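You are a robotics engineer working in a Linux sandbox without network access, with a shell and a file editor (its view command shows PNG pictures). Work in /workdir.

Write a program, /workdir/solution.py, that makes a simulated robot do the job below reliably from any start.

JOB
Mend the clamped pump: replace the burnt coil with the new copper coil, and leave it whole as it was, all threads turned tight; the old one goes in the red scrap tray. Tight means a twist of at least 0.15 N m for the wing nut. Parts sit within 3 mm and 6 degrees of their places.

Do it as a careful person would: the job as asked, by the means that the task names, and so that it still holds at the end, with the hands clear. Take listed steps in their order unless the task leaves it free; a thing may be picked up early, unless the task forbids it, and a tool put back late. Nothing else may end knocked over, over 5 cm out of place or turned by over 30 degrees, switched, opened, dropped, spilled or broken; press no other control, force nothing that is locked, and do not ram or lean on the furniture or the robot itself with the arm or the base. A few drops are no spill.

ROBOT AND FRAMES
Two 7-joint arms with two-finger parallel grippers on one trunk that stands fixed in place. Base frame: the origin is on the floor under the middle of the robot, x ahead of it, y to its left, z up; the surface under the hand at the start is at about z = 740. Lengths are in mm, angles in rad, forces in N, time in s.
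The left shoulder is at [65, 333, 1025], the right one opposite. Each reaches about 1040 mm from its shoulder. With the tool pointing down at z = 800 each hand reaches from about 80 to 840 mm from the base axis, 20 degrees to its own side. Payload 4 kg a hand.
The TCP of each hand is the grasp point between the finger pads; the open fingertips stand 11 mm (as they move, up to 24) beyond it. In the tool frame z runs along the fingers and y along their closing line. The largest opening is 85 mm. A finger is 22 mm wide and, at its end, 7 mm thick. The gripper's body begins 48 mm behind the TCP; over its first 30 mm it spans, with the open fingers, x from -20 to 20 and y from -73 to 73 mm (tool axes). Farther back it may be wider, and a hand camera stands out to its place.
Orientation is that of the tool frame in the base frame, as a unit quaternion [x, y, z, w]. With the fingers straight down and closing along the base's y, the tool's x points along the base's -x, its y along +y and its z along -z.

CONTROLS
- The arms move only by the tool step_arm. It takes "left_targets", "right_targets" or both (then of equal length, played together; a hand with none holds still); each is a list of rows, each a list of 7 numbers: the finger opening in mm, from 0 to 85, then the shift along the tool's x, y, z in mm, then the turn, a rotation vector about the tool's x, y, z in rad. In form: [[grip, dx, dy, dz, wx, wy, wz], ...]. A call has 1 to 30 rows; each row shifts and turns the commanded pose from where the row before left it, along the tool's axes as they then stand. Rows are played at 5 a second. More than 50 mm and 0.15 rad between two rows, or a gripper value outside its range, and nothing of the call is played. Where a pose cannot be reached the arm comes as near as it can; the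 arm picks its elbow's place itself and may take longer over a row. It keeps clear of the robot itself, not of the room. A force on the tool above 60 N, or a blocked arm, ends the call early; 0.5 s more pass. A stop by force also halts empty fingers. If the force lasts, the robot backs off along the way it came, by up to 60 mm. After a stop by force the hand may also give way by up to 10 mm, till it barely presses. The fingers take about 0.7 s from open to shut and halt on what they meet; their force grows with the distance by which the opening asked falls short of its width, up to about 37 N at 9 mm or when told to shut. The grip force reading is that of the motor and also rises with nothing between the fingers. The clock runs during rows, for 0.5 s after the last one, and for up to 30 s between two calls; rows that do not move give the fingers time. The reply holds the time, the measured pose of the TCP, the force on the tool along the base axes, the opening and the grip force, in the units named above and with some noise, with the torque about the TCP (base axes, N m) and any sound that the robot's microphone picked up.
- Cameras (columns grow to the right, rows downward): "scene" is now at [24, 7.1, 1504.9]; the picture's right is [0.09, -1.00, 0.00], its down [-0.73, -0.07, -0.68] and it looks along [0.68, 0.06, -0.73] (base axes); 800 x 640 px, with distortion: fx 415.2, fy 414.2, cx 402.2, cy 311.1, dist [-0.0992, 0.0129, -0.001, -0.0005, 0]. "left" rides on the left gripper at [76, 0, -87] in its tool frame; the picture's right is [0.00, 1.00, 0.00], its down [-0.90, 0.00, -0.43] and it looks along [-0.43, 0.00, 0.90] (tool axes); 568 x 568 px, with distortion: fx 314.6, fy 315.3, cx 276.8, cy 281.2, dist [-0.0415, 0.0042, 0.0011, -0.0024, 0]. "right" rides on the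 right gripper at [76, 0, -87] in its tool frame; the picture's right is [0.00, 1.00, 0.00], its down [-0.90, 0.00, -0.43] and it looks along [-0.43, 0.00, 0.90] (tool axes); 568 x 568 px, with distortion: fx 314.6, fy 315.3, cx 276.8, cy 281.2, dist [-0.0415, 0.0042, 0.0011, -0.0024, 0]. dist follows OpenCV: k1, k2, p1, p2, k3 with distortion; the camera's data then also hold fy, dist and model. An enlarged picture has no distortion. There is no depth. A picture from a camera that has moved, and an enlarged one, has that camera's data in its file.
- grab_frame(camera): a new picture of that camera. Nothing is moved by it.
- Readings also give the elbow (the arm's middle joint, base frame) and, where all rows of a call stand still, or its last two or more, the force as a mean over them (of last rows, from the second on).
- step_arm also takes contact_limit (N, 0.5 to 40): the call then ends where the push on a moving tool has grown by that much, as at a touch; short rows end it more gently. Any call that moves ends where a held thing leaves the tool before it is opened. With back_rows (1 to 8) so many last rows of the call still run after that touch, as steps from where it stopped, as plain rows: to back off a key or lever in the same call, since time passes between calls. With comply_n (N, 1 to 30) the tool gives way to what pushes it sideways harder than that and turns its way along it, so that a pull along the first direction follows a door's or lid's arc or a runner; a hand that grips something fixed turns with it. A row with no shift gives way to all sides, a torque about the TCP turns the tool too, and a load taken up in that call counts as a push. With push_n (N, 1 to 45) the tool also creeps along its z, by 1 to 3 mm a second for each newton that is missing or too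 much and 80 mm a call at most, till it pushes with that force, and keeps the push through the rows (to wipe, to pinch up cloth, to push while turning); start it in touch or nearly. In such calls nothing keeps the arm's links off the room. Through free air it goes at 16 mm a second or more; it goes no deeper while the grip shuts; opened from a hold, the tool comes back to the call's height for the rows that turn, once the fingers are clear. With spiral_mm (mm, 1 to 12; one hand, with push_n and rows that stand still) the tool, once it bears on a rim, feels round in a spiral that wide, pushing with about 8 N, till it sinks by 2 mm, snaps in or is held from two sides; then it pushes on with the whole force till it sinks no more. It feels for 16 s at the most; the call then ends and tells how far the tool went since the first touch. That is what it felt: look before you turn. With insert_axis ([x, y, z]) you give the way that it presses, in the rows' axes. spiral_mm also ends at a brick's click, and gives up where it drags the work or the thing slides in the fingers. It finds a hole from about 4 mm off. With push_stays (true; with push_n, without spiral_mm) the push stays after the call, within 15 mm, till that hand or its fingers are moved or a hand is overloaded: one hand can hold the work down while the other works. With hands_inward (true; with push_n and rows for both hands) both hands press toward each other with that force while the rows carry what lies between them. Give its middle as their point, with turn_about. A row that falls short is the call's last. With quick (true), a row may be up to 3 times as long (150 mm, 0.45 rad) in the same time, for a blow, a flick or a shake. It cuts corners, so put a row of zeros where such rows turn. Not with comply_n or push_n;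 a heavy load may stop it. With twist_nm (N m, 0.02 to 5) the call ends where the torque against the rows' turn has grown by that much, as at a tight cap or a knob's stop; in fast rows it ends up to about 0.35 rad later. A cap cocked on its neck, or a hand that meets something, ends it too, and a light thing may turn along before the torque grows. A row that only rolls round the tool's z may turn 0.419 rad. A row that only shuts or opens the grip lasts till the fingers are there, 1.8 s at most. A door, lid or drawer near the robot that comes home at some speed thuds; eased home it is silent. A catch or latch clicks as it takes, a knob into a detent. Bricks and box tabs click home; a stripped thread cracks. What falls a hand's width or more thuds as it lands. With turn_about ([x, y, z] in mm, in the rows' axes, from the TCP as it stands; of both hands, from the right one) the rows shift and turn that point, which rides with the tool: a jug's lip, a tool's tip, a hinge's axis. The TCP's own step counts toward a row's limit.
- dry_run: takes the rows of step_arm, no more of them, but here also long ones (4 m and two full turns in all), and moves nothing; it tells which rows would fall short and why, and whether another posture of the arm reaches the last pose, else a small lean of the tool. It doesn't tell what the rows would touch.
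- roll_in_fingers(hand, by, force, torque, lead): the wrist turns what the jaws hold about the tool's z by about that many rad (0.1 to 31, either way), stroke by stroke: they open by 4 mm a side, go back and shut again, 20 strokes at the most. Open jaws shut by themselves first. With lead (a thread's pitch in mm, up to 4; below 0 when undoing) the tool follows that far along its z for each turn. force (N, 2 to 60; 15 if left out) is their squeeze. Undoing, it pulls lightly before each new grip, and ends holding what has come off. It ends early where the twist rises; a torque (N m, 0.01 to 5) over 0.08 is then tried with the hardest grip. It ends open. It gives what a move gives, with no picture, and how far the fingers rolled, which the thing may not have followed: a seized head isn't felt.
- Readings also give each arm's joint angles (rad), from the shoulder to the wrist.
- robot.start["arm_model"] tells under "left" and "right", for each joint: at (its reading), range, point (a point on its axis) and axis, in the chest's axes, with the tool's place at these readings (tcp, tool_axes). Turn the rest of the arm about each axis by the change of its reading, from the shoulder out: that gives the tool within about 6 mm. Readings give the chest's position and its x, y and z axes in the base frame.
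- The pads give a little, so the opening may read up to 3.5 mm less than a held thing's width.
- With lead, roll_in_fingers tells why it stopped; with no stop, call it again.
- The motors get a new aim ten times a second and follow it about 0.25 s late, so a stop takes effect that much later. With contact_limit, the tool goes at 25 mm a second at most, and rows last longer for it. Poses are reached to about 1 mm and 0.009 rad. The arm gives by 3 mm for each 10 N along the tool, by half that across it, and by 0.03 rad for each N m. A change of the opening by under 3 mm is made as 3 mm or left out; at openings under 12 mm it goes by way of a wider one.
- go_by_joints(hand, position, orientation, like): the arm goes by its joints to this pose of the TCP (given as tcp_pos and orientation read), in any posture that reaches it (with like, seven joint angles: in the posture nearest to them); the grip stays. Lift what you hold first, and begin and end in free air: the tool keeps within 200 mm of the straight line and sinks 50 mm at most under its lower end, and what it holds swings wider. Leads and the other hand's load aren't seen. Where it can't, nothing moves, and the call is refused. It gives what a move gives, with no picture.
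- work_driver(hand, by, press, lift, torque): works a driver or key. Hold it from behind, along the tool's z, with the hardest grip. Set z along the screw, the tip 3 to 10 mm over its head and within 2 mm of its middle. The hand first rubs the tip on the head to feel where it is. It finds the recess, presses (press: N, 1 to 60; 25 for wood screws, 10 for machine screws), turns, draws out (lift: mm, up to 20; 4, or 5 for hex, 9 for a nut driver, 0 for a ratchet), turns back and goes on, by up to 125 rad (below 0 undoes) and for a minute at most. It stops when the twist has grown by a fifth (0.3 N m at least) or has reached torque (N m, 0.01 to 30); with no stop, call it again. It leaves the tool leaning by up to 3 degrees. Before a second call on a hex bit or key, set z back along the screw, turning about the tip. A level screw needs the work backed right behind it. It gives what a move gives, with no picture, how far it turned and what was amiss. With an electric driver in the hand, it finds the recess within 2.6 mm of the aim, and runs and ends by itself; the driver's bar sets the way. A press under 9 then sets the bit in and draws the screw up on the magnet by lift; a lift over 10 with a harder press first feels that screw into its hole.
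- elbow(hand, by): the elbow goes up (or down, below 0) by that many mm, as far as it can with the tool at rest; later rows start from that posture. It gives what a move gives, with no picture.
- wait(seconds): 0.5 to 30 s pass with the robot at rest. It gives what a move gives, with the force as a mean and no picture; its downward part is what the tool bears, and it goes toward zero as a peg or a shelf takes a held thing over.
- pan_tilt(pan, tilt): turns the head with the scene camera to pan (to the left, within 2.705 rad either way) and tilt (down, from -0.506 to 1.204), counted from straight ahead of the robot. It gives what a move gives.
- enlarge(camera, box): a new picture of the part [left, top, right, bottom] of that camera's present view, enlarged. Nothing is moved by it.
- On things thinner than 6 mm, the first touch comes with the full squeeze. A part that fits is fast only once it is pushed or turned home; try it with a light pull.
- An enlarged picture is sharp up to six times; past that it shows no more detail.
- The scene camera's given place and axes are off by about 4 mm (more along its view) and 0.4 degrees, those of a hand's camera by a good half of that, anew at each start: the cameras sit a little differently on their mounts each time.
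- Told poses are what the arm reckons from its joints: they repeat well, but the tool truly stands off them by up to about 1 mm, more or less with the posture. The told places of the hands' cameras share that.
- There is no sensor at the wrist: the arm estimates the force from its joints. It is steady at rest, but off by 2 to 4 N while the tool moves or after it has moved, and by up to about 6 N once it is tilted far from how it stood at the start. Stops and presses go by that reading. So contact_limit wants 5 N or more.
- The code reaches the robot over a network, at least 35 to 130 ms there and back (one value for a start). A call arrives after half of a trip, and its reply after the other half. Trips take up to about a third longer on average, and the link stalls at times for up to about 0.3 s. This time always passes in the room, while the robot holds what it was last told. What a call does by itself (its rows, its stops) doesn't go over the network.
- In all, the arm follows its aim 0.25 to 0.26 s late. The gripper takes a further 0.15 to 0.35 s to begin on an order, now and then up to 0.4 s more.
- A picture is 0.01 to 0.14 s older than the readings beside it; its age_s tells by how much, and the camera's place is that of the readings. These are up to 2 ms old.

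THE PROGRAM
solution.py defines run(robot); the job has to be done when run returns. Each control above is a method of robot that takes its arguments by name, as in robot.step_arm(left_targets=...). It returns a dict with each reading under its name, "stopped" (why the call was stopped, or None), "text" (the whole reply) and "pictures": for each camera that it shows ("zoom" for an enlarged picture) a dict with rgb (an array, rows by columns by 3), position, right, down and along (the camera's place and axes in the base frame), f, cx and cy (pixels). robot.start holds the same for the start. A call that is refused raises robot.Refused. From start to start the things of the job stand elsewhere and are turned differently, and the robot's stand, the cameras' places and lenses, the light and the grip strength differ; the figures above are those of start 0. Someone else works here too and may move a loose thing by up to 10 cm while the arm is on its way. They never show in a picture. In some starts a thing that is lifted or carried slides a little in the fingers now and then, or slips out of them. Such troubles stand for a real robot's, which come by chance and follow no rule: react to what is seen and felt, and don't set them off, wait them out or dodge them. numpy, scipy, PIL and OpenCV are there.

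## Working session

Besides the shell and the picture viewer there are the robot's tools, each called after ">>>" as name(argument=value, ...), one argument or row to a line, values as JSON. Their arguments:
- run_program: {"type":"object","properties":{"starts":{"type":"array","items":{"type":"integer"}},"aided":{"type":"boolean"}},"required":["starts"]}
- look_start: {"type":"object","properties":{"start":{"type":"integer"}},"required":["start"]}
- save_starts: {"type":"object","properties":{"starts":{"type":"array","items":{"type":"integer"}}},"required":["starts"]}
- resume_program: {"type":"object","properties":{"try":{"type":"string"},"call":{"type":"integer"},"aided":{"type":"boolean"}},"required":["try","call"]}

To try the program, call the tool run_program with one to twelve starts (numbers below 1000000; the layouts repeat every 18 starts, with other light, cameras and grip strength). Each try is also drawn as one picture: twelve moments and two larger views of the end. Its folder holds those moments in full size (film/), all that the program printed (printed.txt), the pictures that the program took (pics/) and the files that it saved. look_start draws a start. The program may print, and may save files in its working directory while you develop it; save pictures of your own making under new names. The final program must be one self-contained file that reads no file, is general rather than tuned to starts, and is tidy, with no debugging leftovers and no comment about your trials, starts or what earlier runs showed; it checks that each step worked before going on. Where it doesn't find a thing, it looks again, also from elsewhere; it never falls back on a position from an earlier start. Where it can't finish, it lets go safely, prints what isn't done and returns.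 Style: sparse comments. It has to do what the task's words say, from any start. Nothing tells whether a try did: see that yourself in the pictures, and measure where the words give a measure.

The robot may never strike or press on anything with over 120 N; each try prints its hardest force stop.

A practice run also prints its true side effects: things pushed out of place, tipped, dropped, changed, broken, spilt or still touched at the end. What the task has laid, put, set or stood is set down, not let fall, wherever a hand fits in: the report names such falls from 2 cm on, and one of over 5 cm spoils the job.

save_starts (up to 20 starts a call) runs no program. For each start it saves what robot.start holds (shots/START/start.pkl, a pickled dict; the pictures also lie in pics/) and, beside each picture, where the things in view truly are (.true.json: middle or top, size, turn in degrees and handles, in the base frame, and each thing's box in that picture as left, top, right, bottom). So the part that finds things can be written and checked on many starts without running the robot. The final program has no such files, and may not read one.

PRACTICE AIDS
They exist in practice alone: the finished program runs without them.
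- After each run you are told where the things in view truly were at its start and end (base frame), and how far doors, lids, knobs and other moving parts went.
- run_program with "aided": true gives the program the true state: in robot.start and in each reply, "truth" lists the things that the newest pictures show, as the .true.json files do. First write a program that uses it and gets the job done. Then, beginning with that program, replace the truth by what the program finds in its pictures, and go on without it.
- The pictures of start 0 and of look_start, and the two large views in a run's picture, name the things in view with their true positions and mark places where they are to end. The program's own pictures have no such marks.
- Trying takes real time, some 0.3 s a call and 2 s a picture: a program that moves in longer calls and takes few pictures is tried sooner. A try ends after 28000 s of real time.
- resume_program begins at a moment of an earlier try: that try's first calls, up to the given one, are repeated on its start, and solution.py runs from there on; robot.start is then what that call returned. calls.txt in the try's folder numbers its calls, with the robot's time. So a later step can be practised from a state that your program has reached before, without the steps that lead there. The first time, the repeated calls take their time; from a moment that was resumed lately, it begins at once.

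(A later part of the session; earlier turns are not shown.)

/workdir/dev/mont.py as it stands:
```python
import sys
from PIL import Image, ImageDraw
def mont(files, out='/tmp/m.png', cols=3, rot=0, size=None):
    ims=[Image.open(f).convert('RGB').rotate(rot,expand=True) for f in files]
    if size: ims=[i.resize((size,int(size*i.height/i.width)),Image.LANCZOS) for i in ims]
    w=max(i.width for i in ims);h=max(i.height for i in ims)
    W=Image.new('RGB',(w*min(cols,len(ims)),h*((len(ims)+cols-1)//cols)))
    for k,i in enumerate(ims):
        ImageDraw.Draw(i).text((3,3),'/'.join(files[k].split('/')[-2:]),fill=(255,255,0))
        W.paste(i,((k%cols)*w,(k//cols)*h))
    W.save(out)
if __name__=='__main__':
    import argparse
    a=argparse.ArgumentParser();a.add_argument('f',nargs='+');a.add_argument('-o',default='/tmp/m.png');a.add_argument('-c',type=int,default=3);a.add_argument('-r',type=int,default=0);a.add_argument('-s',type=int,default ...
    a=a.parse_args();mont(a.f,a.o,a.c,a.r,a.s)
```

>>> run_program(
  starts=[9],
  aided=true,
)

```text
start 9: the program crashed; ended at 26 s after 25 calls; force stops 0; side effects: pump nut is still touched; picture: runs/003_start9/film.png
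truly, at the start (base frame, mm): copper coil middle [668.0, 121.0, 783.0], turned -90.0 degrees; new copper coil middle [493.0, 77.0, 759.0], turned -71.0 degrees; terminal bridge middle [668.0, 100.0, 807.0], turned -90.0 degrees; rotor housing middle [668.0, 100.0, 833.0], turned -90.0 degrees; seal ring middle [668.0, 100.0, 848.0], turned -90.0 degrees; volute cover middle [654.0, 100.0, 875.0], turned -90.0 degrees; wing nut middle [668.0, 153.0, 867.0], turned -90.0 degrees; wing nut middle [668.0, 47.0, 867.0], turned -90.0 degrees; burnt coil middle [668.0, 79.0, 783.0], turned -90.0 degrees; red scrap tray top [728.0, -120.0, 744.0], turned -90.0 degrees; thumb nut middle [576.0, 473.0, 759.0], turned -90.0 degrees; rotor middle [688.0, 410.0, 824.0], turned -90.0 degrees; thumb nut middle [576.0, 523.0, 759.0], turned -90.0 degrees; spinner cap middle [631.0, 515.0, 763.0], turned -90.0 degrees; link plug middle [688.0, 465.0, 766.0], turned -90.0 degrees
truly, at the end (base frame, mm): copper coil middle [668.0, 121.0, 783.0], turned -90.0 degrees; new copper coil middle [493.0, 77.0, 759.0], turned -71.0 degrees; terminal bridge middle [668.0, 100.0, 807.0], turned -90.0 degrees; rotor housing middle [668.0, 100.0, 833.0], turned -90.0 degrees; seal ring middle [668.0, 100.0, 848.0], turned -90.0 degrees; volute cover middle [654.0, 100.0, 875.0], turned -90.0 degrees; wing nut middle [668.0, 153.0, 867.0], turned -4.0 degrees; wing nut middle [668.0, 47.0, 867.0], turned -90.0 degrees; burnt coil middle [668.0, 79.0, 783.0], turned -90.0 degrees; red scrap tray top [728.0, -120.0, 744.0], turned -90.0 degrees; pump leaflet middle [936.0, 84.0, 873.0], turned -93.0 degrees; rotor middle [688.0, 410.0, 824.0], turned -90.0 degrees; fan capacitor middle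 [756.0, 403.0, 767.0], turned -90.0 degrees; red scrap tray middle [728.0, -120.0, 757.0], turned -90.0 degrees; yellow wound pole middle [756.0, 455.0, 777.0], turned -90.0 degrees; link plug middle [688.0, 465.0, 766.0], turned -90.0 degrees
.0 F [-0.5  1.5  1.5] M [-0.17, -0.26, -0.15] j [0.391, 0.906, 0.272, 0.951, -0.225, 1.309, -0.166] None [('wing nut', [668.0, 153.0, 867.0], -90.0, 0), ('wing nut', [668.0, 47.0, 867.0], -90.0, 0)]
close 21.9 [668.4 153.7 891.4] [-179.66   -0.11    0.11] w 3.2 30.6 F [1.4 3.2 0.8] M [-0.19, -0.16, -0.01] j [0.389, 0.909, 0.274, 0.942, -0.223, 1.318, -0.166] None [('wing nut', [668.0, 153.0, 867.0], -90.0, 0), ('wing nut', [668.0, 47.0, 867.0], -90.0, 0)]
turn 23.5 [668.4 154.  891.5] [-151.29   -0.08   -0.14] w 3.2 30.3 F [-1.7  3.3  3. ] M [-0.07, -0.33, -0.22] j [0.428, 0.916, 0.374, 0.944, -0.304, 1.328, -0.62] None [('wing nut', [668.0, 153.0, 867.0], -61.0, 0), ('wing nut', [668.0, 47.0, 867.0], -90.0, 0)]
time_s: 23.5
left_tcp_pos: [668.4, 154.0, 891.5]
left_orientation: [0.969, 0.248, -0.001, -0.001]
left_ft_force: [-1.7, 3.3, 3.0]
left_moment: [-0.07, -0.33, -0.22]
left_grip_width: 3.2
left_finger_force: 30.3
left_joint angles: [0.428, 0.916, 0.374, 0.944, -0.304, 1.328, -0.62]
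left_elbow: [367.1, 196.0, 1278.9]
right_tcp_pos: [350.1, -350.4, 1099.9]
right_orientation: [-0.001, 1.0, 0.0, 0.0]
right_ft_force: [0.3, -1.4, -0.9]
right_moment: [0.01, -0.03, 0.09]
right_grip_width: 85.1
right_finger_force: 0.1
right_joint angles: [1.052, -0.147, 0.988, 1.759, 0.122, 1.464, 3.06]
right_elbow: [39.0, -383.0, 1442.0]
left joints allow a turn about the tool's z of: [4.189, -2.618]
chest position: [0.1, 0.2, 1024.8]
chest axes: [[1.0, 0.0, 0.0], [0.0, 1.0, -0.0001], [0.0, 0.0001, 1.0]]
head pan, tilt: [-0.094, 0.916]
turn 26.1 [667.9 154.4 891.5] [-93.73   0.     0.  ] w 3.2 30.3 F [-0.6  5.8  1.1] M [-0.35, -0.22, -0.2] j [0.503, 0.937, 0.567, 0.955, -0.461, 1.356, -1.543] None [('wing nut', [668.0, 153.0, 867.0], -4.0, 0), ('wing nut', [668.0, 47.0, 867.0], -90.0, 0)]
Traceback (most recent call last):
  File "solution.py", line 82, in run
    st('x', shot('s5z', [200, 230, 360, 390]))
    ~~^^^^^^^^^^^^^^^^^^^^^^^^^^^^^^^^^^^^^^^^
  File "solution.py", line 61, in st
    print(n, rep['time_s'], L.p, np.degrees(Rot.from_matrix(L.R @ down().T).as_euler('ZYX')), 'w', L.w, rep['left_finger_force'], 'F', L.f, 'M', rep['left_moment'], 'j', rep['left_joint angles'], rep['stopped'], tr(rep, 'wing nut'))
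             ~~~^^^^^^^^^^
KeyError: 'time_s'
```

```bash
cd /workdir/runs/003_start9; head -30 printed.txt | cut -c1-230; python3 ../../dev/mont.py s1.png s1z.png s2z.png s3.png s3z.png s4z.png
```

```text
time_s: 7.8
left_tcp_pos: [560.0, 152.8, 1000.2]
left_orientation: [-0.706, 0.708, 0.0, 0.0]
left_ft_force: [-1.1, 1.1, 1.0]
left_moment: [-0.18, -0.21, -0.2]
left_grip_width: 85.1
left_finger_force: 0.0
left_joint angles: [0.297, 0.565, -0.073, 1.236, 0.042, 1.344, 1.206]
left_elbow: [277.0, 268.9, 1379.9]
right_tcp_pos: [350.1, -350.5, 1099.8]
right_orientation: [-0.001, 1.0, 0.0, 0.0]
right_ft_force: [-0.1, 0.7, 0.0]
right_moment: [-0.19, 0.08, 0.09]
right_grip_width: 85.1
right_finger_force: 0.0
right_joint angles: [1.052, -0.147, 0.988, 1.759, 0.122, 1.464, 3.06]
right_elbow: [39.0, -383.0, 1442.0]
chest position: [0.1, 0.1, 1024.8]
chest axes: [[1.0, 0.0, 0.0], [0.0, 1.0, 0.0], [0.0, 0.0, 1.0]]
head pan, tilt: [-0.094, 0.916]
a 9.0 [668.2 183.9 959.3] [90.16  0.08  0.41] w 85.1 0.0 F [-1.7  1.6  0.3] M [-0.37, -0.39, 0.02] j [0.209, 0.848, -0.061, 0.834, 0.045, 1.466, 1.312] None [('wing nut', [668.0, 153.0, 867.0], -90.0, 0), ('wing nut', [668.0, 47.0
zero 9.8 [667.8 183.8 959.2] [90.16 -0.    0.16] w 85.1 0.1 F [-1.1  0.8  0. ] M [-0.25, -0.3, -0.04] j [0.211, 0.843, -0.061, 0.843, 0.045, 1.457, 1.311] None [('wing nut', [668.0, 153.0, 867.0], -90.0, 0), ('wing nut', [668.0, 4
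zero 10.5 [667.8 183.8 959.4] [90.16 -0.    0.16] w 85.1 0.1 F [-1.2  0.8  0. ] M [-0.25, -0.31, -0.04] j [0.211, 0.843, -0.061, 0.843, 0.045, 1.457, 1.311] None [('wing nut', [668.0, 153.0, 867.0], -90.0, 0), ('wing nut', [668.0,
zero 11.3 [667.8 183.8 959.2] [90.16 -0.    0.16] w 85.1 0.1 F [-1.   0.8  0. ] M [-0.26, -0.29, -0.04] j [0.211, 0.843, -0.061, 0.843, 0.045, 1.457, 1.311] None [('wing nut', [668.0, 153.0, 867.0], -90.0, 0), ('wing nut', [668.0,
small 12.1 [667.8 183.8 959.2] [90.16 -0.    0.16] w 85.1 0.0 F [-1.2  0.8  0.1] M [-0.26, -0.31, -0.04] j [0.211, 0.843, -0.061, 0.843, 0.045, 1.457, 1.311] None [('wing nut', [668.0, 153.0, 867.0], -90.0, 0), ('wing nut', [668.0
small 12.8 [667.5 182.7 959.4] [90.16 -0.    0.16] w 85.1 0.0 F [-1.   0.3  0.8] M [-0.18, -0.21, -0.08] j [0.213, 0.845, -0.061, 0.843, 0.045, 1.459, 1.309] None [('wing nut', [668.0, 153.0, 867.0], -90.0, 0), ('wing nut', [668.0
small 13.6 [667.5 182.8 959.3] [90.16 -0.    0.16] w 85.1 0.0 F [-0.9  0.3  0.8] M [-0.18, -0.2, -0.08] j [0.213, 0.845, -0.061, 0.843, 0.045, 1.459, 1.309] None [('wing nut', [668.0, 153.0, 867.0], -90.0, 0), ('wing nut', [668.0,
b 14.7 [668.6 152.7 925.3] [90.16 -0.08 -0.24] w 85.1 0.1 F [-0.8  0.4  0.5] M [-0.05, -0.28, -0.11] j [0.258, 0.881, -0.061, 0.876, 0.051, 1.382, 1.262] None [('wing nut', [668.0, 153.0, 867.0], -90.0, 0), ('wing nut', [668.0, 47
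c 17.9 [667.8 153.1 925.2] [179.89   0.     0.23] w 20.0 0.1 F [0.6 0.2 1.2] M [-0.06, -0.07, -0.02] j [0.387, 0.881, 0.279, 0.89, -0.222, 1.393, -0.166] None [('wing nut', [668.0, 153.0, 867.0], -90.0, 0), ('wing nut', [668.0, 47
c 18.7 [667.9 153.1 925.9] [179.77   0.11  -0.34] w 20.0 0.2 F [ 1.  -0.7  1.4] M [0.12, -0.13, 0.13] j [0.393, 0.883, 0.283, 0.885, -0.215, 1.396, -0.168] None [('wing nut', [668.0, 153.0, 867.0], -90.0, 0), ('wing nut', [668.0, 
```

View /tmp/m.png

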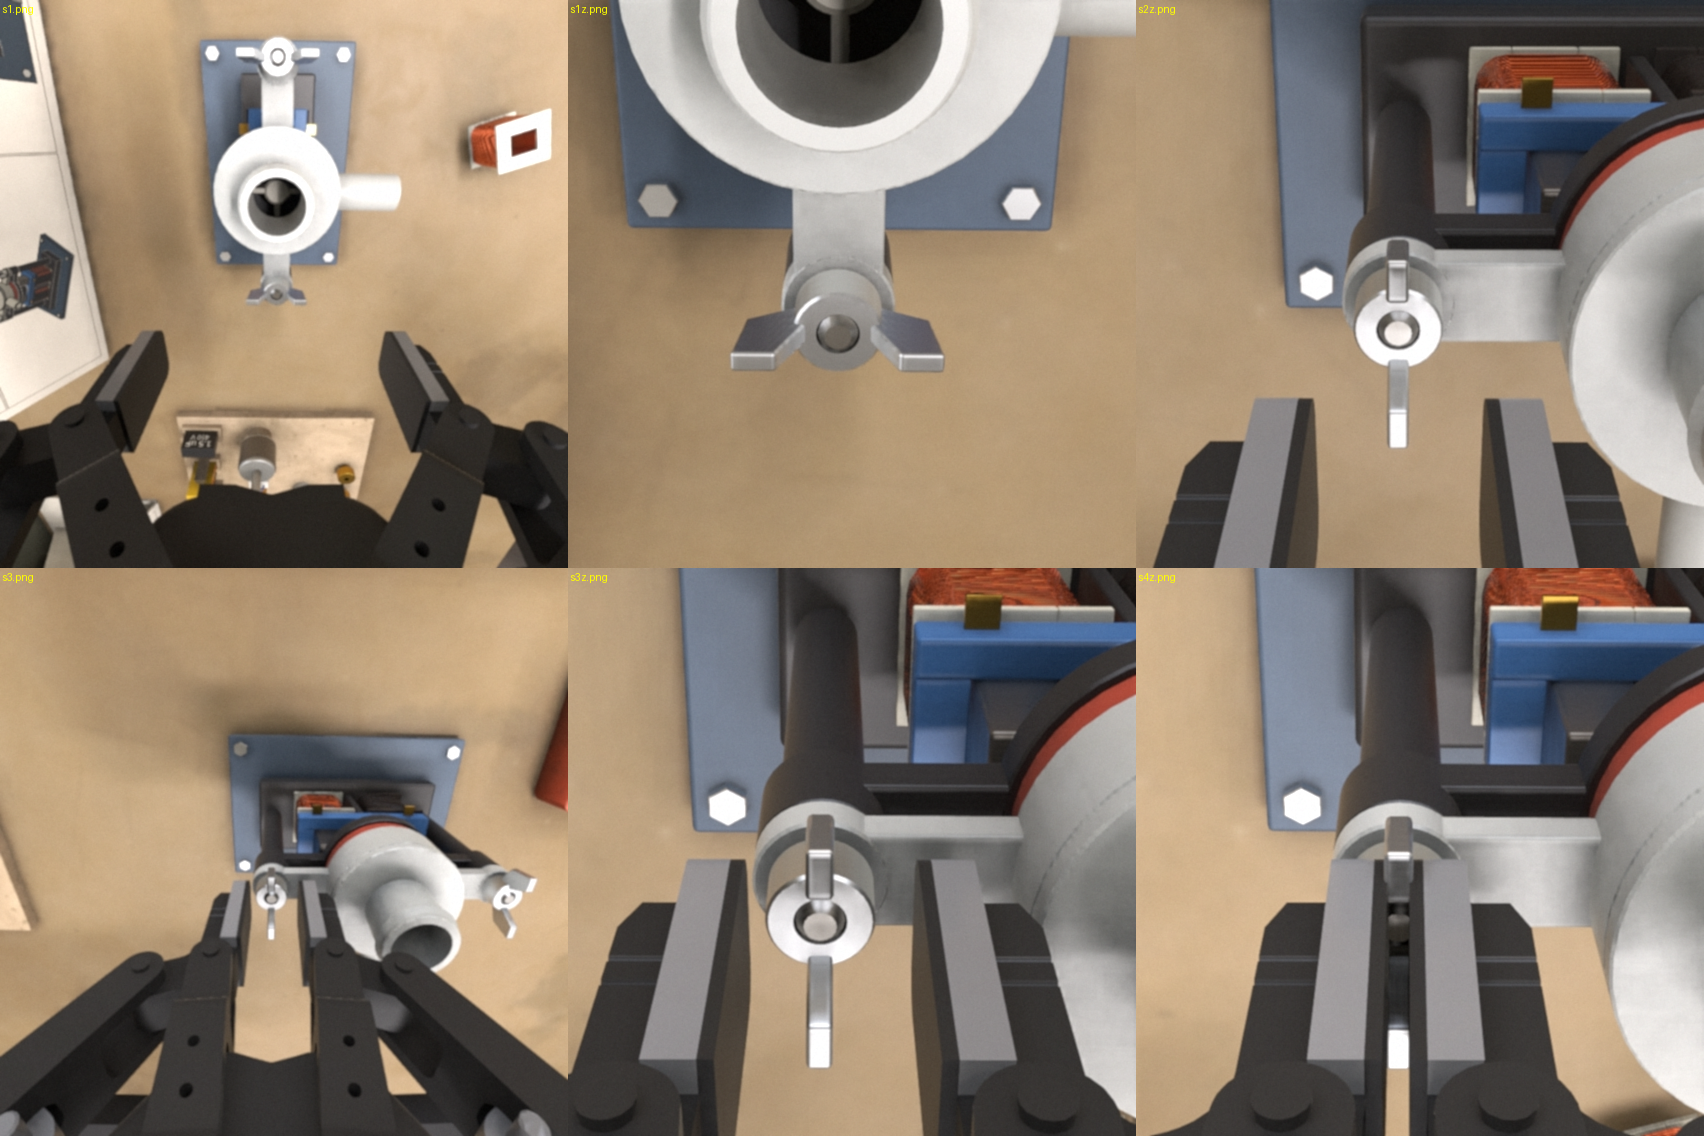

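```bash
cd /workdir; cat > dev/base.py <<'EOF'
import numpy as np, cv2, json, pickle
from scipy.spatial.transform import Rotation as Rot
PI = np.pi
np.set_printoptions(precision=2, suppress=True, linewidth=200)

def down(yaw=0.0, pitch=0.0):
    R0 = np.diag([-1.0, 1.0, -1.0])
    return Rot.from_euler('z', yaw).as_matrix() @ Rot.from_euler('y', pitch).as_matrix() @ R0

def tip(w):
    return 11 + np.sqrt(57.5**2 - (w / 2 - 5.7)**2) - 44

class Arm:
    def __init__(s, robot, side):
        s.r, s.side = robot, side
        s.take(robot.start)
        s.grip = 85.0 if s.w > 84 else s.w
        if s.rep[side + '_finger_force'] > 8: s.grip = 0.0
        s.sync()
    def sync(s):
        s.cp, s.cR = s.p.copy(), s.R.copy()
    def take(s, rep):
        s.rep = rep
        s.p = np.array(rep[s.side + '_tcp_pos'], float)
        s.R = Rot.from_quat(rep[s.side + '_orientation']).as_matrix()
        s.w = rep[s.side + '_grip_width']
        s.f = np.array(rep[s.side + '_ft_force'], float)
        s.m = np.array(rep[s.side + '_moment'], float)
        return rep
    def rows(s, p=None, R=None, grip=None, step=45.0, astep=0.14):
        if grip is not None: s.grip = grip
        p = s.cp if p is None else np.array(p, float)
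        R = s.cR if R is None else R
        rv = Rot.from_matrix(s.cR.T @ R).as_rotvec()
        n = int(max(1, np.ceil(np.linalg.norm(p - s.cp) / step), np.ceil(np.linalg.norm(rv) / astep)))
        out = []
        Rc = s.cR
        for i in range(n):
            d = Rc.T @ (p - s.cp) / n
            out.append([float(s.grip)] + d.tolist() + (rv / n).tolist())
            Rc = Rc @ Rot.from_rotvec(rv / n).as_matrix()
        s.cp, s.cR = p.copy(), Rc
        return out
    def roll(s, a, step=0.4, dz=0.0):
        n = int(np.ceil(abs(a) / step))
        s.cR = s.cR @ Rot.from_rotvec([0, 0, a]).as_matrix()
        s.cp = s.cp + s.cR[:, 2] * dz
        return [[float(s.grip), 0, 0, dz / n, 0, 0, a / n]] * n
    def still(s, n=1):
        return [[float(s.grip), 0, 0, 0, 0, 0, 0]] * n
    def play(s, rows, **kw):
        for i in range(0, len(rows), 30):
            rep = s.take(s.r.step_arm(**{s.side + '_targets': rows[i:i + 30]}, **kw))
            if rep['stopped']:
                print('STOP', rep['stopped'])
                s.sync()
                break
        return rep
    def go(s, p=None, R=None, grip=None, step=45.0, astep=0.14, **kw):
        return s.play(s.rows(p, R, grip, step, astep), **kw)
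    def joints(s, p, R, like):
        s.take(s.r.go_by_joints(hand=s.side, position=list(map(float, p)), orientation=Rot.from_matrix(R).as_quat().tolist(), like=like))
        s.cp, s.cR = np.array(p, float), R
    def st(s, n, *names):
        rep = s.rep
        e = np.degrees(Rot.from_matrix(s.R @ s.cR.T).as_rotvec())
        print(n, rep['time_s'], s.p, 'e', s.p - s.cp, e, 'w', s.w, rep[s.side + '_finger_force'], 'F', s.f, 'M', s.m, rep['stopped'] or '', tr(rep, *names) if names else '', rep.get('sound', ''))
    def shot(s, n, box=None):
        if box:
            rep = s.r.enlarge(camera=s.side, box=box)
            save(n, rep['pictures']['zoom'])
        else:
            rep = s.r.grab_frame(camera=s.side)
            save(n, rep['pictures'][s.side])
        return rep

def tr(rep, *names):
    return [(*t.get('centre', t.get('top')), t.get('yaw'), t.get('tilt')) for t in rep.get('truth', []) if t['name'] in names]

def save(name, pic):
    cv2.imwrite(name + '.png', pic['rgb'][..., ::-1])
    json.dump({k: (np.asarray(v).tolist()) for k, v in pic.items() if k != 'rgb'}, open(name + '.json', 'w'))
EOF
cat > dev/e3.py <<'EOF'
def run(robot):
    L = Arm(robot, 'left'); Rr = Arm(robot, 'right')
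    P = np.array([668., 100., 740.])
    Rr.go([350, -350, 1100])
    L.joints([560, 153, 1000], down(PI/2), [0.3, 0.7, 0, 1.1, 0, 1.3, 1.2])
    N = P + [0, 53, 0]
    L.go([N[0], N[1], 925], down(PI), grip=16); L.st('a')
    z = 891.5
    L.go([N[0], N[1], z], step=10); L.st('b'); L.shot('n0')
    L.go(grip=0); L.st('close', 'wing nut')
    L.play(L.roll(-PI/2, 0.14)); L.st('turn', 'wing nut')
    for k in range(20):
        L.play(L.rows(L.cp + [0, 0, 3], step=1.5) + L.still(2)); L.st('pull', 'wing nut')
        if L.p[2] - L.cp[2] > -1.0 and L.f[2] > -4:
            L.play(L.rows(L.cp + [0, 0, 3], step=1.5) + L.still(2)); L.st('pull2', 'wing nut')
            if L.f[2] > -5: break
            L.go(L.cp - [0, 0, 3])
        L.go(L.cp - [0, 0, 3])
        L.go(grip=16)
        nz = [t for t in tr(L.rep, 'wing nut') if t[1] > 120][0][2]
        z = 891.5 + nz - 867
        L.play(L.rows(L.cp + [0, 0, 13]) + L.still() + L.roll(PI) + L.still() + L.rows([N[0], N[1], z], step=7)); L.st('back')
        L.shot('k%d' % k, [220, 250, 340, 370])
        L.go(grip=0)
        L.play(L.roll(-PI)); L.st('turn %d' % k, 'wing nut')
    L.go(L.cp + [0, 0, 15], step=5); L.st('off', 'wing nut')
    L.shot('off', [220, 230, 340, 350])
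    print(L.rep['text'])
EOF
cat dev/base.py dev/e3.py > solution.py
```

```text
(no output)
```

>>> run_program(
  starts=[9],
  aided=true,
)

```text
start 9: the program ran to its end; ended at 164 s after 97 calls; force stops 0; side effects: pump nut is still touched; picture: runs/004_start9/film.png
truly, at the start (base frame, mm): copper coil middle [668.0, 121.0, 783.0], turned -90.0 degrees; new copper coil middle [493.0, 77.0, 759.0], turned -71.0 degrees; terminal bridge middle [668.0, 100.0, 807.0], turned -90.0 degrees; rotor housing middle [668.0, 100.0, 833.0], turned -90.0 degrees; seal ring middle [668.0, 100.0, 848.0], turned -90.0 degrees; volute cover middle [654.0, 100.0, 875.0], turned -90.0 degrees; wing nut middle [668.0, 153.0, 867.0], turned -90.0 degrees; wing nut middle [668.0, 47.0, 867.0], turned -90.0 degrees; burnt coil middle [668.0, 79.0, 783.0], turned -90.0 degrees; red scrap tray top [728.0, -120.0, 744.0], turned -90.0 degrees; thumb nut middle [576.0, 473.0, 759.0], turned -90.0 degrees; rotor middle [688.0, 410.0, 824.0], turned -90.0 degrees; thumb nut middle [576.0, 523.0, 759.0], turned -90.0 degrees; spinner cap middle [631.0, 515.0, 763.0], turned -90.0 degrees; link plug middle [688.0, 465.0, 766.0], turned -90.0 degrees
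truly, at the end (base frame, mm): copper coil middle [668.0, 121.0, 783.0], turned -90.0 degrees; new copper coil middle [493.0, 77.0, 759.0], turned -71.0 degrees; terminal bridge middle [668.0, 100.0, 807.0], turned -90.0 degrees; rotor housing middle [668.0, 100.0, 833.0], turned -90.0 degrees; seal ring middle [668.0, 100.0, 848.0], turned -90.0 degrees; volute cover middle [654.0, 100.0, 875.0], turned -90.0 degrees; wing nut middle [668.0, 152.0, 893.0], turned 0.0 degrees; wing nut middle [668.0, 47.0, 867.0], turned -90.0 degrees; burnt coil middle [668.0, 79.0, 783.0], turned -90.0 degrees; red scrap tray top [728.0, -120.0, 744.0], turned -90.0 degrees; pump leaflet middle [936.0, 84.0, 873.0], turned -93.0 degrees; red scrap tray middle [728.0, -120.0, 757.0], turned -90.0 degrees; yellow wound pole middle [756.0, 510.0, 777.0], turned -90.0 degrees; parts board middle [668.0, 515.0, 751.0], turned -90.0 degrees; motor bearing middle [688.0, 565.0, 756.0], turned -90.0 degrees; red wound pole middle [756.0, 565.0, 777.0], turned -90.0 degrees
.65] w 3.2 30.2 F [-3.3  2.7 -0.1] M [-0.04 -0.22 -0.11]  [(668.0, 153.0, 872.0, 1.0, 0), (668.0, 47.0, 867.0, -90.0, 0)] 
pull 137.1 [668.  153.9 898.1] e [ 0.   0.9 -1.4] [-0.   -0.32  0.65] w 3.2 30.5 F [-2.3  2.7 -4.3] M [-0.06 -0.25 -0.1 ]  [(668.0, 153.0, 872.0, 1.0, 0), (668.0, 47.0, 867.0, -90.0, 0)] 
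back 143.0 [667.8 152.9 897.1] e [-0.2 -0.1  0.6] [ 0.24 -0.08  0.32] w 16.0 0.1 F [-0.4 -0.4  1.5] M [ 0.1  -0.25  0.01]   
turn 10 147.3 [668.3 153.9 898.2] e [0.3 0.9 1.7] [-0.16 -0.32  0.49] w 3.2 30.6 F [-3.3  3.9  0.4] M [-0.07 -0.19 -0.15]  [(668.0, 153.0, 873.0, -180.0, 0), (668.0, 47.0, 867.0, -90.0, 0)] 
pull 148.7 [668.3 153.9 898.2] e [ 0.3  0.9 -1.3] [-0.08 -0.24  0.49] w 3.2 30.3 F [-2.4  3.7 -3.8] M [-0.07 -0.22 -0.16]  [(668.0, 153.0, 873.0, -180.0, 0), (668.0, 47.0, 867.0, -90.0, 0)] 
back 155.0 [668. 153. 898.] e [0.  0.  0.5] [ 0.16 -0.16  0.16] w 16.0 0.1 F [-1.2  0.8  1.5] M [-0.08 -0.3   0.04]   
turn 11 159.6 [668.3 153.4 898.8] e [0.3 0.4 1.3] [ 0.16 -0.16 -0.16] w 3.2 30.6 F [-0.2  2.1  2.8] M [ 0.03 -0.13 -0.1 ]  [(668.0, 153.0, 873.0, 0.0, 0), (668.0, 47.0, 867.0, -90.0, 0)] 
pull 160.9 [668.3 152.8 901.3] e [ 0.3 -0.2  0.8] [-0.   -0.16  0.  ] w 3.2 30.1 F [ 0.6  0.2 -0.1] M [ 0.02 -0.16 -0.11]  [(668.0, 152.0, 875.0, 0.0, 0), (668.0, 47.0, 867.0, -90.0, 0)] 
pull2 162.3 [668.  152.8 904. ] e [ 0.  -0.2  0.5] [-0.08 -0.08  0.16] w 3.2 30.7 F [ 0.8  0.6 -1.2] M [-0.03 -0.16 -0.02]  [(668.0, 152.0, 878.0, 0.0, 0), (668.0, 47.0, 867.0, -90.0, 0)] 
off 163.5 [667.9 153.4 918.9] e [-0.1  0.4  0.4] [-0.   -0.16  0.16] w 3.2 30.6 F [ 0.8  1.  -0.4] M [-0.03  0.05 -0.09]  [(668.0, 153.0, 893.0, 0.0, 0), (668.0, 47.0, 867.0, -90.0, 0)] 
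time_s: 163.5
left_tcp_pos: [667.9, 153.4, 918.9]
left_orientation: [0.706, 0.708, 0.001, 0.001]
left_ft_force: [0.8, 1.0, -0.4]
left_moment: [-0.03, 0.05, -0.09]
left_grip_width: 3.2
left_finger_force: 30.6
left_joint angles: [0.672, 1.068, 1.197, 0.923, -0.955, 1.604, -1.407]
left_elbow: [355.9, 106.0, 1223.0]
right_tcp_pos: [350.1, -350.4, 1099.9]
right_orientation: [-0.001, 1.0, 0.0, 0.0]
right_ft_force: [1.0, 0.3, -0.8]
right_moment: [-0.26, 0.16, 0.24]
right_grip_width: 85.1
right_finger_force: 0.1
right_joint angles: [1.052, -0.147, 0.988, 1.759, 0.122, 1.464, 3.06]
right_elbow: [39.0, -383.0, 1442.0]
left joints allow a turn about the tool's z of: [4.887, -1.745]
chest position: [0.1, 0.1, 1024.8]
chest axes: [[1.0, 0.0, 0.0], [0.0, 1.0, 0.0], [0.0, 0.0, 1.0]]
head pan, tilt: [-0.094, 0.916]
```

```bash
cd /workdir/runs/004_start9; head -24 printed.txt | cut -c1-200; python3 ../../dev/mont.py k0.png k5.png k9.png k10.png k11.png off.png -s 480
```

```text
a 10.8 [667.7 152.3 925.6] e [-0.3 -0.7  0.6] [0.   0.11 0.23] w 16.0 0.0 F [-0.9  0.6 -0.2] M [-0.15 -0.38 -0.08]   
b 12.2 [668.1 152.9 891.7] e [ 0.1 -0.1  0.2] [0.   0.11 0.11] w 16.0 0.0 F [-1.   0.7  0.6] M [-0.02 -0.39 -0.1 ]   
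close 13.6 [668.  153.6 892.1] e [0.  0.6 0.6] [0.11 0.11 0.11] w 3.2 30.0 F [-1.4  2.1  0.4] M [ 0.07 -0.36 -0.05]  [(668.0, 153.0, 867.0, -90.0, 0), (668.0, 47.0, 867.0, -90.0, 0)] 
turn 16.6 [667.9 153.8 892.5] e [-0.1  0.8  1. ] [ 0.08 -0.08  0.08] w 3.2 30.7 F [-0.7  3.1  2.3] M [-0.02 -0.19 -0.15]  [(668.0, 153.0, 867.0, 0.0, 0), (668.0, 47.0, 867.0, -90.0, 0)] 
pull 18.0 [667.9 153.7 892.5] e [-0.1  0.7 -2. ] [ 0.16 -0.    0.16] w 3.2 30.4 F [ 1.1  2.5 -1.8] M [ 0.04 -0.2  -0.16]  [(668.0, 153.0, 867.0, 0.0, 0), (668.0, 47.0, 867.0, -90.0, 0)] 
back 24.2 [668.  152.6 891.8] e [ 0.  -0.4  0.3] [0. 0. 0.] w 16.0 0.0 F [-0.4 -0.1  1.3] M [-0.07 -0.16 -0.01]   
turn 0 28.7 [667.9 154.6 893.4] e [-0.1  1.6  1.9] [-0.08 -0.08  0.49] w 3.2 30.6 F [-1.4  2.6  0.9] M [ 0.08 -0.26  0.02]  [(668.0, 153.0, 868.0, -180.0, 0), (668.0, 47.0, 867.0, -90.0, 0)] 
pull 30.1 [667.9 154.5 893.4] e [-0.1  1.5 -1.1] [0.   0.   0.49] w 3.2 30.2 F [ 0.   2.3 -3. ] M [ 0.05 -0.28  0.03]  [(668.0, 153.0, 868.0, -180.0, 0), (668.0, 47.0, 867.0, -90.0, 0)] 
back 36.0 [668.1 152.7 892.6] e [ 0.1 -0.3  0.1] [0. 0. 0.] w 16.0 0.1 F [0.3 0.8 1.6] M [-0.11 -0.1  -0.11]   
turn 1 40.1 [668.1 154.3 894.1] e [0.1 1.3 1.6] [-0.24 -0.08  0.16] w 3.2 30.3 F [-2.   4.2  2.7] M [-0.2  -0.37 -0.08]  [(668.0, 153.0, 868.0, 0.0, 0), (668.0, 47.0, 867.0, -90.0, 0)] 
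pull 41.5 [668.2 154.2 894.1] e [ 0.2  1.2 -1.4] [-0.24  0.08  0.16] w 3.2 30.0 F [-1.4  3.9 -1.2] M [-0.15 -0.4  -0.09]  [(668.0, 153.0, 868.0, 0.0, 0), (668.0, 47.0, 867.0, -90.0, 0)] 
back 47.4 [667.6 153.  892.6] e [-0.4  0.   0.1] [ 0.16 -0.    0.16] w 16.0 0.1 F [0.8 0.7 2.4] M [-0.04  0.06 -0.1 ]   
turn 2 51.6 [668.2 154.2 894.2] e [0.2 1.2 1.7] [-0.16  0.    0.32] w 3.2 30.4 F [-3.6  3.6  1.8] M [-0.02 -0.4  -0.05]  [(668.0, 153.0, 869.0, -180.0, 0), (668.0, 47.0, 867.0, -90.0, 0)] 
pull 53.0 [668.2 154.1 894.2] e [ 0.2  1.1 -1.3] [-0.24  0.08  0.32] w 3.2 30.7 F [-2.3  3.5 -2.3] M [-0.09 -0.42 -0.05]  [(668.0, 153.0, 869.0, -180.0, 0), (668.0, 47.0, 867.0, -90.0, 0)] 
back 58.9 [667.6 152.8 894.3] e [-0.4 -0.2  0.8] [ 0.16 -0.16  0.08] w 16.0 0.0 F [-0.6  1.2  0.7] M [-0.07 -0.3   0.03]   
turn 3 63.4 [668.1 154.3 895.4] e [0.1 1.3 1.9] [-0.   -0.16  0.49] w 3.2 30.4 F [-1.3  4.2 -0.3] M [-0.3   0.03 -0.12]  [(668.0, 153.0, 869.0, 1.0, 0), (668.0, 47.0, 867.0, -90.0, 0)] 
pull 64.8 [668.  154.3 895.4] e [ 0.   1.3 -1.1] [-0.   -0.16  0.49] w 3.2 30.2 F [-0.7  4.1 -3.4] M [-0.33  0.01 -0.11]  [(668.0, 153.0, 869.0, 1.0, 0), (668.0, 47.0, 867.0, -90.0, 0)] 
back 70.7 [667.4 152.8 894. ] e [-0.6 -0.2  0.5] [-0.08  0.08  0.  ] w 16.0 0.1 F [ 0.4  0.4 -0.3] M [-0.2  -0.13 -0.03]   
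turn 4 75.1 [668.2 154.5 895.6] e [0.2 1.5 2.1] [-0.08 -0.24  0.65] w 3.2 31.0 F [-3.5  4.6  2.7] M [-0.04 -0.01 -0.09]  [(668.0, 153.0, 870.0, -179.0, 0), (668.0, 47.0, 867.0, -90.0, 0)] 
pull 76.5 [668.2 154.5 895.6] e [ 0.2  1.5 -0.9] [-0.08 -0.24  0.49] w 3.2 30.1 F [-1.3  2.7 -2.5] M [-0.04 -0.05 -0.09]  [(668.0, 153.0, 870.0, -180.0, 0), (668.0, 47.0, 867.0, -90.0, 0)] 
pull2 77.9 [668.2 154.5 895.6] e [ 0.2  1.5 -3.9] [-0.08 -0.08  0.16] w 3.2 30.4 F [ 0.1  2.7 -8.8] M [-0.03 -0.11 -0.08]  [(668.0, 153.0, 870.0, -180.0, 0), (668.0, 47.0, 867.0, -90.0, 0)] 
back 84.5 [667.9 153.  895.2] e [-0.1  0.   0.7] [0. 0. 0.] w 16.0 0.1 F [-0.5  0.5  1.2] M [-0.06 -0.29 -0.11]   
turn 5 89.0 [668.2 153.8 896. ] e [0.2 0.8 1.5] [0.   0.   0.49] w 3.2 30.5 F [-1.3  3.8 -0.2] M [-0.21 -0.16 -0.09]  [(668.0, 153.0, 870.0, 0.0, 0), (668.0, 47.0, 867.0, -90.0, 0)] 
pull 90.4 [668.2 153.8 896.1] e [ 0.2  0.8 -1.4] [0.   0.   0.65] w 3.2 30.3 F [-0.2  3.3 -4.5] M [-0.14 -0.2  -0.06]  [(668.0, 153.0, 870.0, 1.0, 0), (668.0, 47.0, 867.0, -90.0, 0)] 
```

View /tmp/m.png

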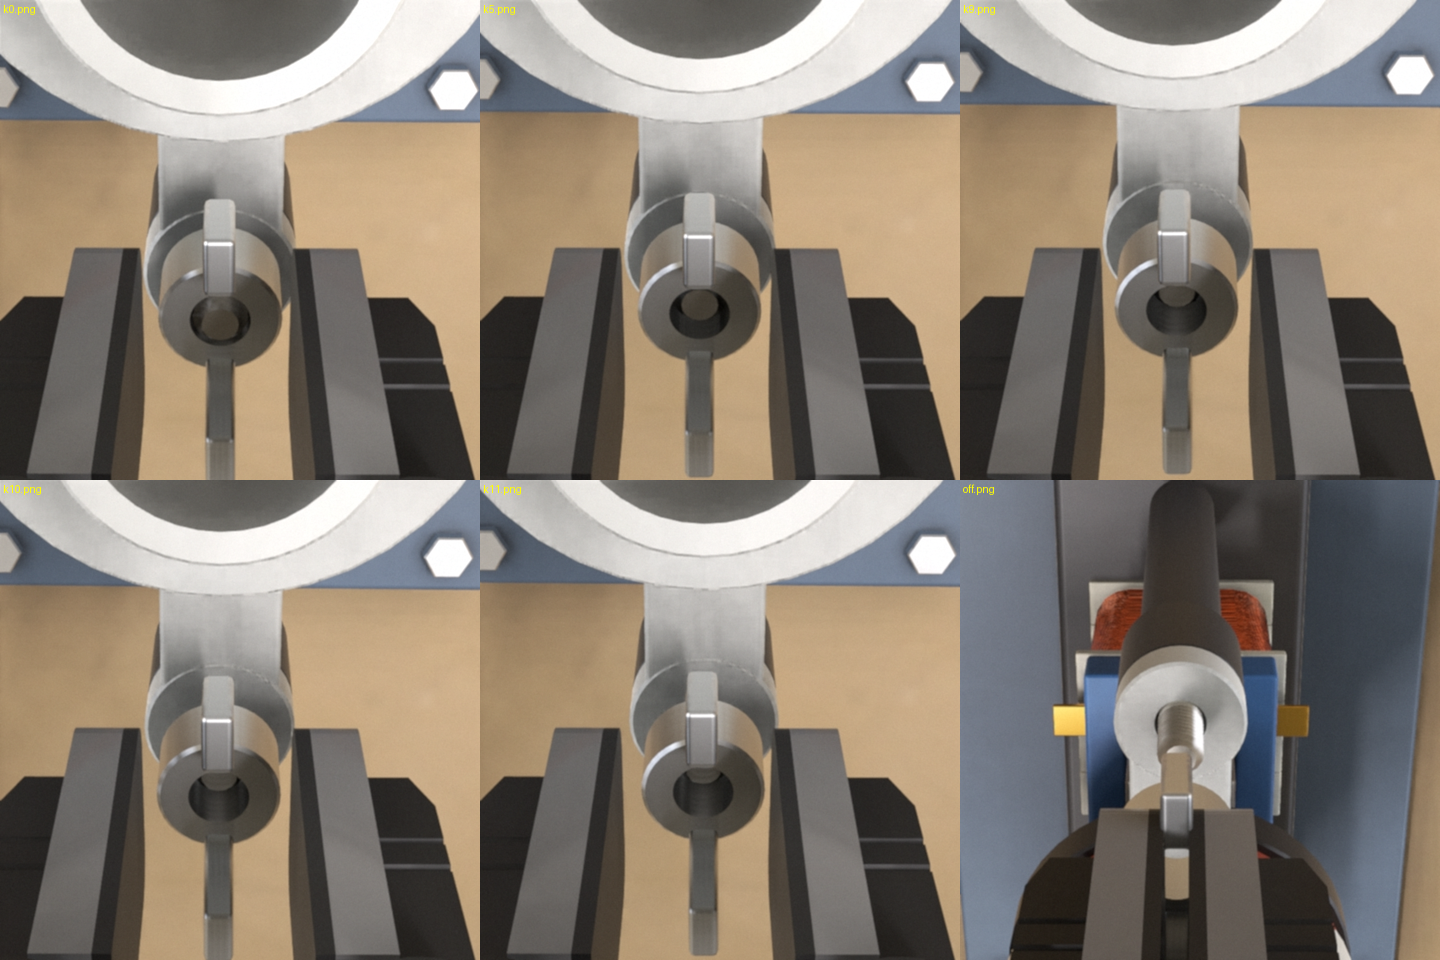

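```bash
cd /workdir; cat > dev/aid.py <<'EOF'
def view(L, n, yaw, pitch, dist, tgt, half=90):
    R = down(yaw, pitch)
    al = R @ np.array([-0.431, 0, 0.902])
    cam = np.array(tgt, float) - al * dist
    p = cam - R @ np.array([76, 0, -87.])
    goyaw(L, p, yaw, pitch)
    L.play(L.still(2))
    L.shot(n, [277 - half, 281 - half, 277 + half, 281 + half])

def yaw_of(R):
    return np.arctan2(-R[0, 1], R[1, 1]) % (2 * PI)

def goyaw(L, p, yaw, pitch=0.0, grip=None):
    y0 = yaw_of(L.cR)
    rows = []
    if abs(yaw - y0) > 2.5:
        rows = L.rows((L.cp + np.array(p)) / 2, down((yaw + y0) / 2), grip)
    L.play(rows + L.rows(p, down(yaw, pitch), grip))

def unscrew(L, N):
    goyaw(L, [N[0], N[1], 930], PI, grip=16)
    z = 891.5
    L.go([N[0], N[1], z], step=10)
    L.go(grip=0)
    L.play(L.roll(-PI / 2, 0.14))
    for k in range(20):
        if k > 9:
            z0 = L.p[2]
            L.play(L.rows(L.cp + [0, 0, 4], step=2) + L.still(1)); L.st('pull', 'wing nut')
            if L.p[2] - z0 > 1.5: break
            L.go(L.cp - [0, 0, 4])
        L.go(grip=16)
        z = 891.75 + k * 0.5
        L.play(L.rows(L.cp + [0, 0, 13]) + L.still() + L.roll(PI) + L.still() + L.rows([N[0], N[1], z], step=7))
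        L.go(grip=0)
        L.play(L.roll(-PI, dz=0.0))
    L.go(L.cp + [0, 0, 25], step=5)

def setdown(L, xy, z, yaw, opening, name, zc=950):
    L.go([L.cp[0], L.cp[1], max(zc, L.cp[2])], step=20)
    goyaw(L, [xy[0], xy[1], zc], yaw)
    L.go([xy[0], xy[1], z + 8], step=30); L.st('above', name)
    L.go([xy[0], xy[1], z - 4], step=2, contact_limit=5); L.st('touch', name)
    L.go(grip=opening); L.st('open', name)
    L.go(L.cp + [0, 0, 70], step=20); L.st('up', name)

def pick(L, xy, ztip, yaw, opening, width, name, lift):
    goyaw(L, [xy[0], xy[1], 950], yaw, grip=opening)
    L.go([xy[0], xy[1], ztip + tip(width)], step=15, contact_limit=12); L.st('down', name)
    L.shot(name[:3] + '_pre')
    L.go(grip=0); L.st('grip', name)
    L.shot(name[:3] + '_grip')
    L.go(L.cp + [0, 0, lift], step=4); L.st('lift', name)
    L.shot(name[:3] + '_lift')
EOF
cat > dev/e4.py <<'EOF'
def run(robot):
    L = Arm(robot, 'left')
    L.cR = down(1.5 * PI) ; L.cp = np.array([668, 153, 918.5])
    P = np.array([668., 100., 740.])
    setdown(L, [560, 260], 891.5 - 118, 1.5 * PI, 20, 'wing nut')
    for i, (y, pt) in enumerate([(1.5 * PI, 0), (PI, 0), (PI, -0.6), (0.5 * PI, 0)]):
        view(L, 'nut%d' % i, y, pt, 170, [560, 260, 749], 48)
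    L.go(L.cp + [0, 0, 150])
    L.joints([560, 100, 1000], down(PI/2), [0.3, 0.7, 0, 1.1, 0, 1.3, 1.2])
    unscrew(L, P + [0, -53, 0])
    setdown(L, [560, 310], 891.5 - 118, 1.5 * PI, 20, 'wing nut')
    L.go(L.cp + [0, 0, 150])
    L.joints([560, 100, 1000], down(PI/2), [0.3, 0.7, 0, 1.1, 0, 1.3, 1.2])
    def views(n, zc):
        L.go(grip=85)
        for i, (y, pt) in enumerate([(0.5 * PI, 0), (PI, 0), (1.5 * PI, 0), (0.4, -0.7)]):
            L.go([L.cp[0], L.cp[1], 980])
            view(L, '%s%d' % (n, i), y, pt, 230, [668, 100, zc], 110)
        L.go([L.cp[0], L.cp[1], 980])
    views('A', 850)
    pick(L, P, 878, PI / 2, 50, 28, 'volute cover', 40)
    setdown(L, [440, 230], 878 + tip(28) - 112, PI / 2, 50, 'volute cover', 980)
    L.go(L.cp + [0, 0, 100])
    views('B', 840)
    pick(L, P, 834, PI / 2, 75, 56, 'rotor housing', 70)
    setdown(L, [330, 230], 834 + tip(56) - 73, PI / 2, 75, 'rotor housing', 960)
    L.go(L.cp + [0, 0, 100])
    views('C', 810)
    pick(L, P, 803, PI / 2, 60, 38, 'terminal bridge', 80)
    setdown(L, [440, 380], 803 + tip(38) - 62, PI / 2, 60, 'terminal bridge', 950)
    L.go(L.cp + [0, 0, 100])
    views('D', 800)
    pick(L, P + [0, -21, 0], 785, PI / 2, 60, 38, 'burnt coil', 80)
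    setdown(L, [400, -20], 785 + tip(38) - 24, PI / 2, 60, 'burnt coil', 950)
    L.go(L.cp + [0, 0, 100])
    views('E', 800)
    for n, t in [('cov', [440, 230, 760]), ('hou', [330, 230, 760]), ('bri', [440, 380, 745]), ('bur', [400, -20, 760]), ('new', [493, 77, 760])]:
        for i, (y, pt) in enumerate([(0.5 * PI, 0), (PI, 0), (PI, -0.6), (1.5 * PI, 0.3)]):
            L.go([L.cp[0], L.cp[1], 900])
            view(L, '%s%d' % (n, i), y, pt, 220, t, 100 if n in ('cov', 'hou') else 70)
    print(L.rep['truth'])
EOF
cat dev/base.py dev/aid.py dev/e4.py > solution.py
```

```text
(no output)
```

>>> resume_program(
  try="004_start9",
  call=96,
  aided=true,
)

```text
start 9: the program ran to its end; ended at 687 s after 317 calls; force stops 0; side effects: none; picture: runs/005_start9/film.png
truly, at the start (base frame, mm): copper coil middle [668.0, 121.0, 783.0], turned -90.0 degrees; new copper coil middle [493.0, 77.0, 759.0], turned -71.0 degrees; terminal bridge middle [668.0, 100.0, 807.0], turned -90.0 degrees; rotor housing middle [668.0, 100.0, 833.0], turned -90.0 degrees; seal ring middle [668.0, 100.0, 848.0], turned -90.0 degrees; volute cover middle [654.0, 100.0, 875.0], turned -90.0 degrees; wing nut middle [668.0, 153.0, 867.0], turned -90.0 degrees; wing nut middle [668.0, 47.0, 867.0], turned -90.0 degrees; burnt coil middle [668.0, 79.0, 783.0], turned -90.0 degrees; red scrap tray top [728.0, -120.0, 744.0], turned -90.0 degrees; thumb nut middle [576.0, 473.0, 759.0], turned -90.0 degrees; rotor middle [688.0, 410.0, 824.0], turned -90.0 degrees; thumb nut middle [576.0, 523.0, 759.0], turned -90.0 degrees; spinner cap middle [631.0, 515.0, 763.0], turned -90.0 degrees; link plug middle [688.0, 465.0, 766.0], turned -90.0 degrees
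truly, at the end (base frame, mm): copper coil middle [668.0, 121.0, 783.0], turned -90.0 degrees; new copper coil middle [493.0, 77.0, 759.0], turned -71.0 degrees; terminal bridge middle [441.0, 379.0, 744.0], turned -90.0 degrees; rotor housing middle [331.0, 229.0, 760.0], turned -90.0 degrees; pump impeller middle [330.0, 229.0, 767.0], turned -90.0 degrees; seal ring middle [330.0, 229.0, 775.0], turned -90.0 degrees; volute cover middle [428.0, 230.0, 763.0], turned -91.0 degrees; wing nut middle [561.0, 258.0, 749.0], turned 0.0 degrees; wing nut middle [561.0, 309.0, 749.0], turned 0.0 degrees; burnt coil middle [400.0, -20.0, 759.0], turned -90.0 degrees; red scrap tray top [728.0, -120.0, 744.0], turned -90.0 degrees; red scrap tray middle [728.0, -120.0, 757.0], turned -90.0 degrees; shop towel middle [668.0, -327.0, 759.0], its own corners [[641.0, -294.0, 741.0], [611.0, -423.0, 743.0], [745.0, -373.0, 741.0], [655.0, -224.0, 741.0]], 18% lying open; pump leaflet middle [936.0, 84.0, 873.0], turned -93.0 degrees
0.3 0.3 0.4] [0. 0. 0.] w 60.8 0.1 F [-0.5  1.2 -0.9] M [-0.08 -0.24 -0.13]  [(400.0, -20.0, 759.0, -90.0, 0)] 
[{'name': 'copper coil', 'centre': [668.0, 121.0, 783.0], 'size': [34.0, 38.0, 38.0], 'yaw': -90.0, 'tilt': 0, 'foot_top_z': [764.0, 802.0]}, {'name': 'new copper coil', 'centre': [493.0, 77.0, 759.0], 'size': [34.0, 38.0, 38.0], 'yaw': -71.0, 'tilt': 0, 'foot_top_z': [740.0, 778.0]}, {'name': 'terminal bridge', 'centre': [441.0, 379.0, 744.0], 'size': [76.0, 46.0, 9.0], 'yaw': -90.0, 'tilt': 0, 'foot_top_z': [740.0, 749.0]}, {'name': 'rotor housing', 'centre': [331.0, 229.0, 760.0], 'size': [124.0, 56.0, 39.0], 'yaw': -90.0, 'tilt': 0, 'foot_top_z': [740.0, 779.0]}, {'name': 'seal ring', 'centre': [330.0, 229.0, 775.0], 'size': [53.0, 53.0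, 8.0], 'yaw': -90.0, 'tilt': 0, 'foot_top_z': [771.0, 779.0]}, {'name': 'volute cover', 'centre': [428.0, 230.0, 763.0], 'size': [124.0, 84.0, 46.0], 'yaw': -91.0, 'tilt': 0, 'foot_top_z': [740.0, 786.0]}, {'name': 'wing nut', 'centre': [561.0, 258.0, 749.0], 'size': [14.0, 31.0, 18.0], 'yaw': 0.0, 'tilt': 0, 'foot_top_z': [740.0, 758.0]}, {'name': 'wing nut', 'centre': [561.0, 309.0, 749.0], 'size': [14.0, 31.0, 18.0], 'yaw': 0.0, 'tilt': 0, 'foot_top_z': [740.0, 758.0]}, {'name': 'burnt coil', 'centre': [400.0, -20.0, 759.0], 'size': [34.0, 38.0, 38.0], 'yaw': -90.0, 'tilt': 0, 'foot_top_z': [740.0, 778.0]}, {'name': 'red scrap tray', 'top': [728.0, -120.0, 744.0], 'size': [120.0, 90.0], 'yaw': -90.0}, {'name': 'red scrap tray', 'centre': [728.0, -120.0, 757.0], 'size': [130.0, 100.0, 35.0], 'yaw': -90.0, 'tilt': 0, 'foot_top_z': [740.0, 775.0]}, {'name': 'rotor', 'centre': [688.0, 410.0, 824.0], 'size': [42.0, 42.0, 142.0], 'yaw': -90.0, 'tilt': 0, 'foot_top_z': [753.0, 894.0]}, {'name': 'thumb nut', 'centre': [576.0, 473.0, 759.0], 'size': [23.0, 23.0, 15.0], 'yaw': -90.0, 'tilt': 0, 'foot_top_z': [752.0, 767.0]}, {'name': 'shop towel', 'centre': [668.0, -327.0, 759.0], 'corners': [[776.0, -358.0, 751.0], [732.0, -231.0, 744.0], [580.0, -301.0, 760.0], [611.0, -423.0, 743.0]], 'top_z': 799.0, 'own_corners': [[641.0, -294.0, 741.0], [611.0, -423.0, 743.0], [745.0, -373.0, 741.0], [655.0, -224.0, 741.0]], 'lies_open': 0.18}, {'name': 'fan capacitor', 'centre': [756.0, 403.0, 767.0], 'size': [16.0, 38.0, 30.0], 'yaw': -90.0, 'tilt': 0, 'foot_top_z': [752.0, 782.0]}, {'name': 'pump leaflet', 'centre': [936.0, 84.0, 873.0], 'size': [420.0, 193.0, 265.0], 'yaw': -93.0, 'tilt': 0, 'foot_top_z': [740.0, 1005.0]}]
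```

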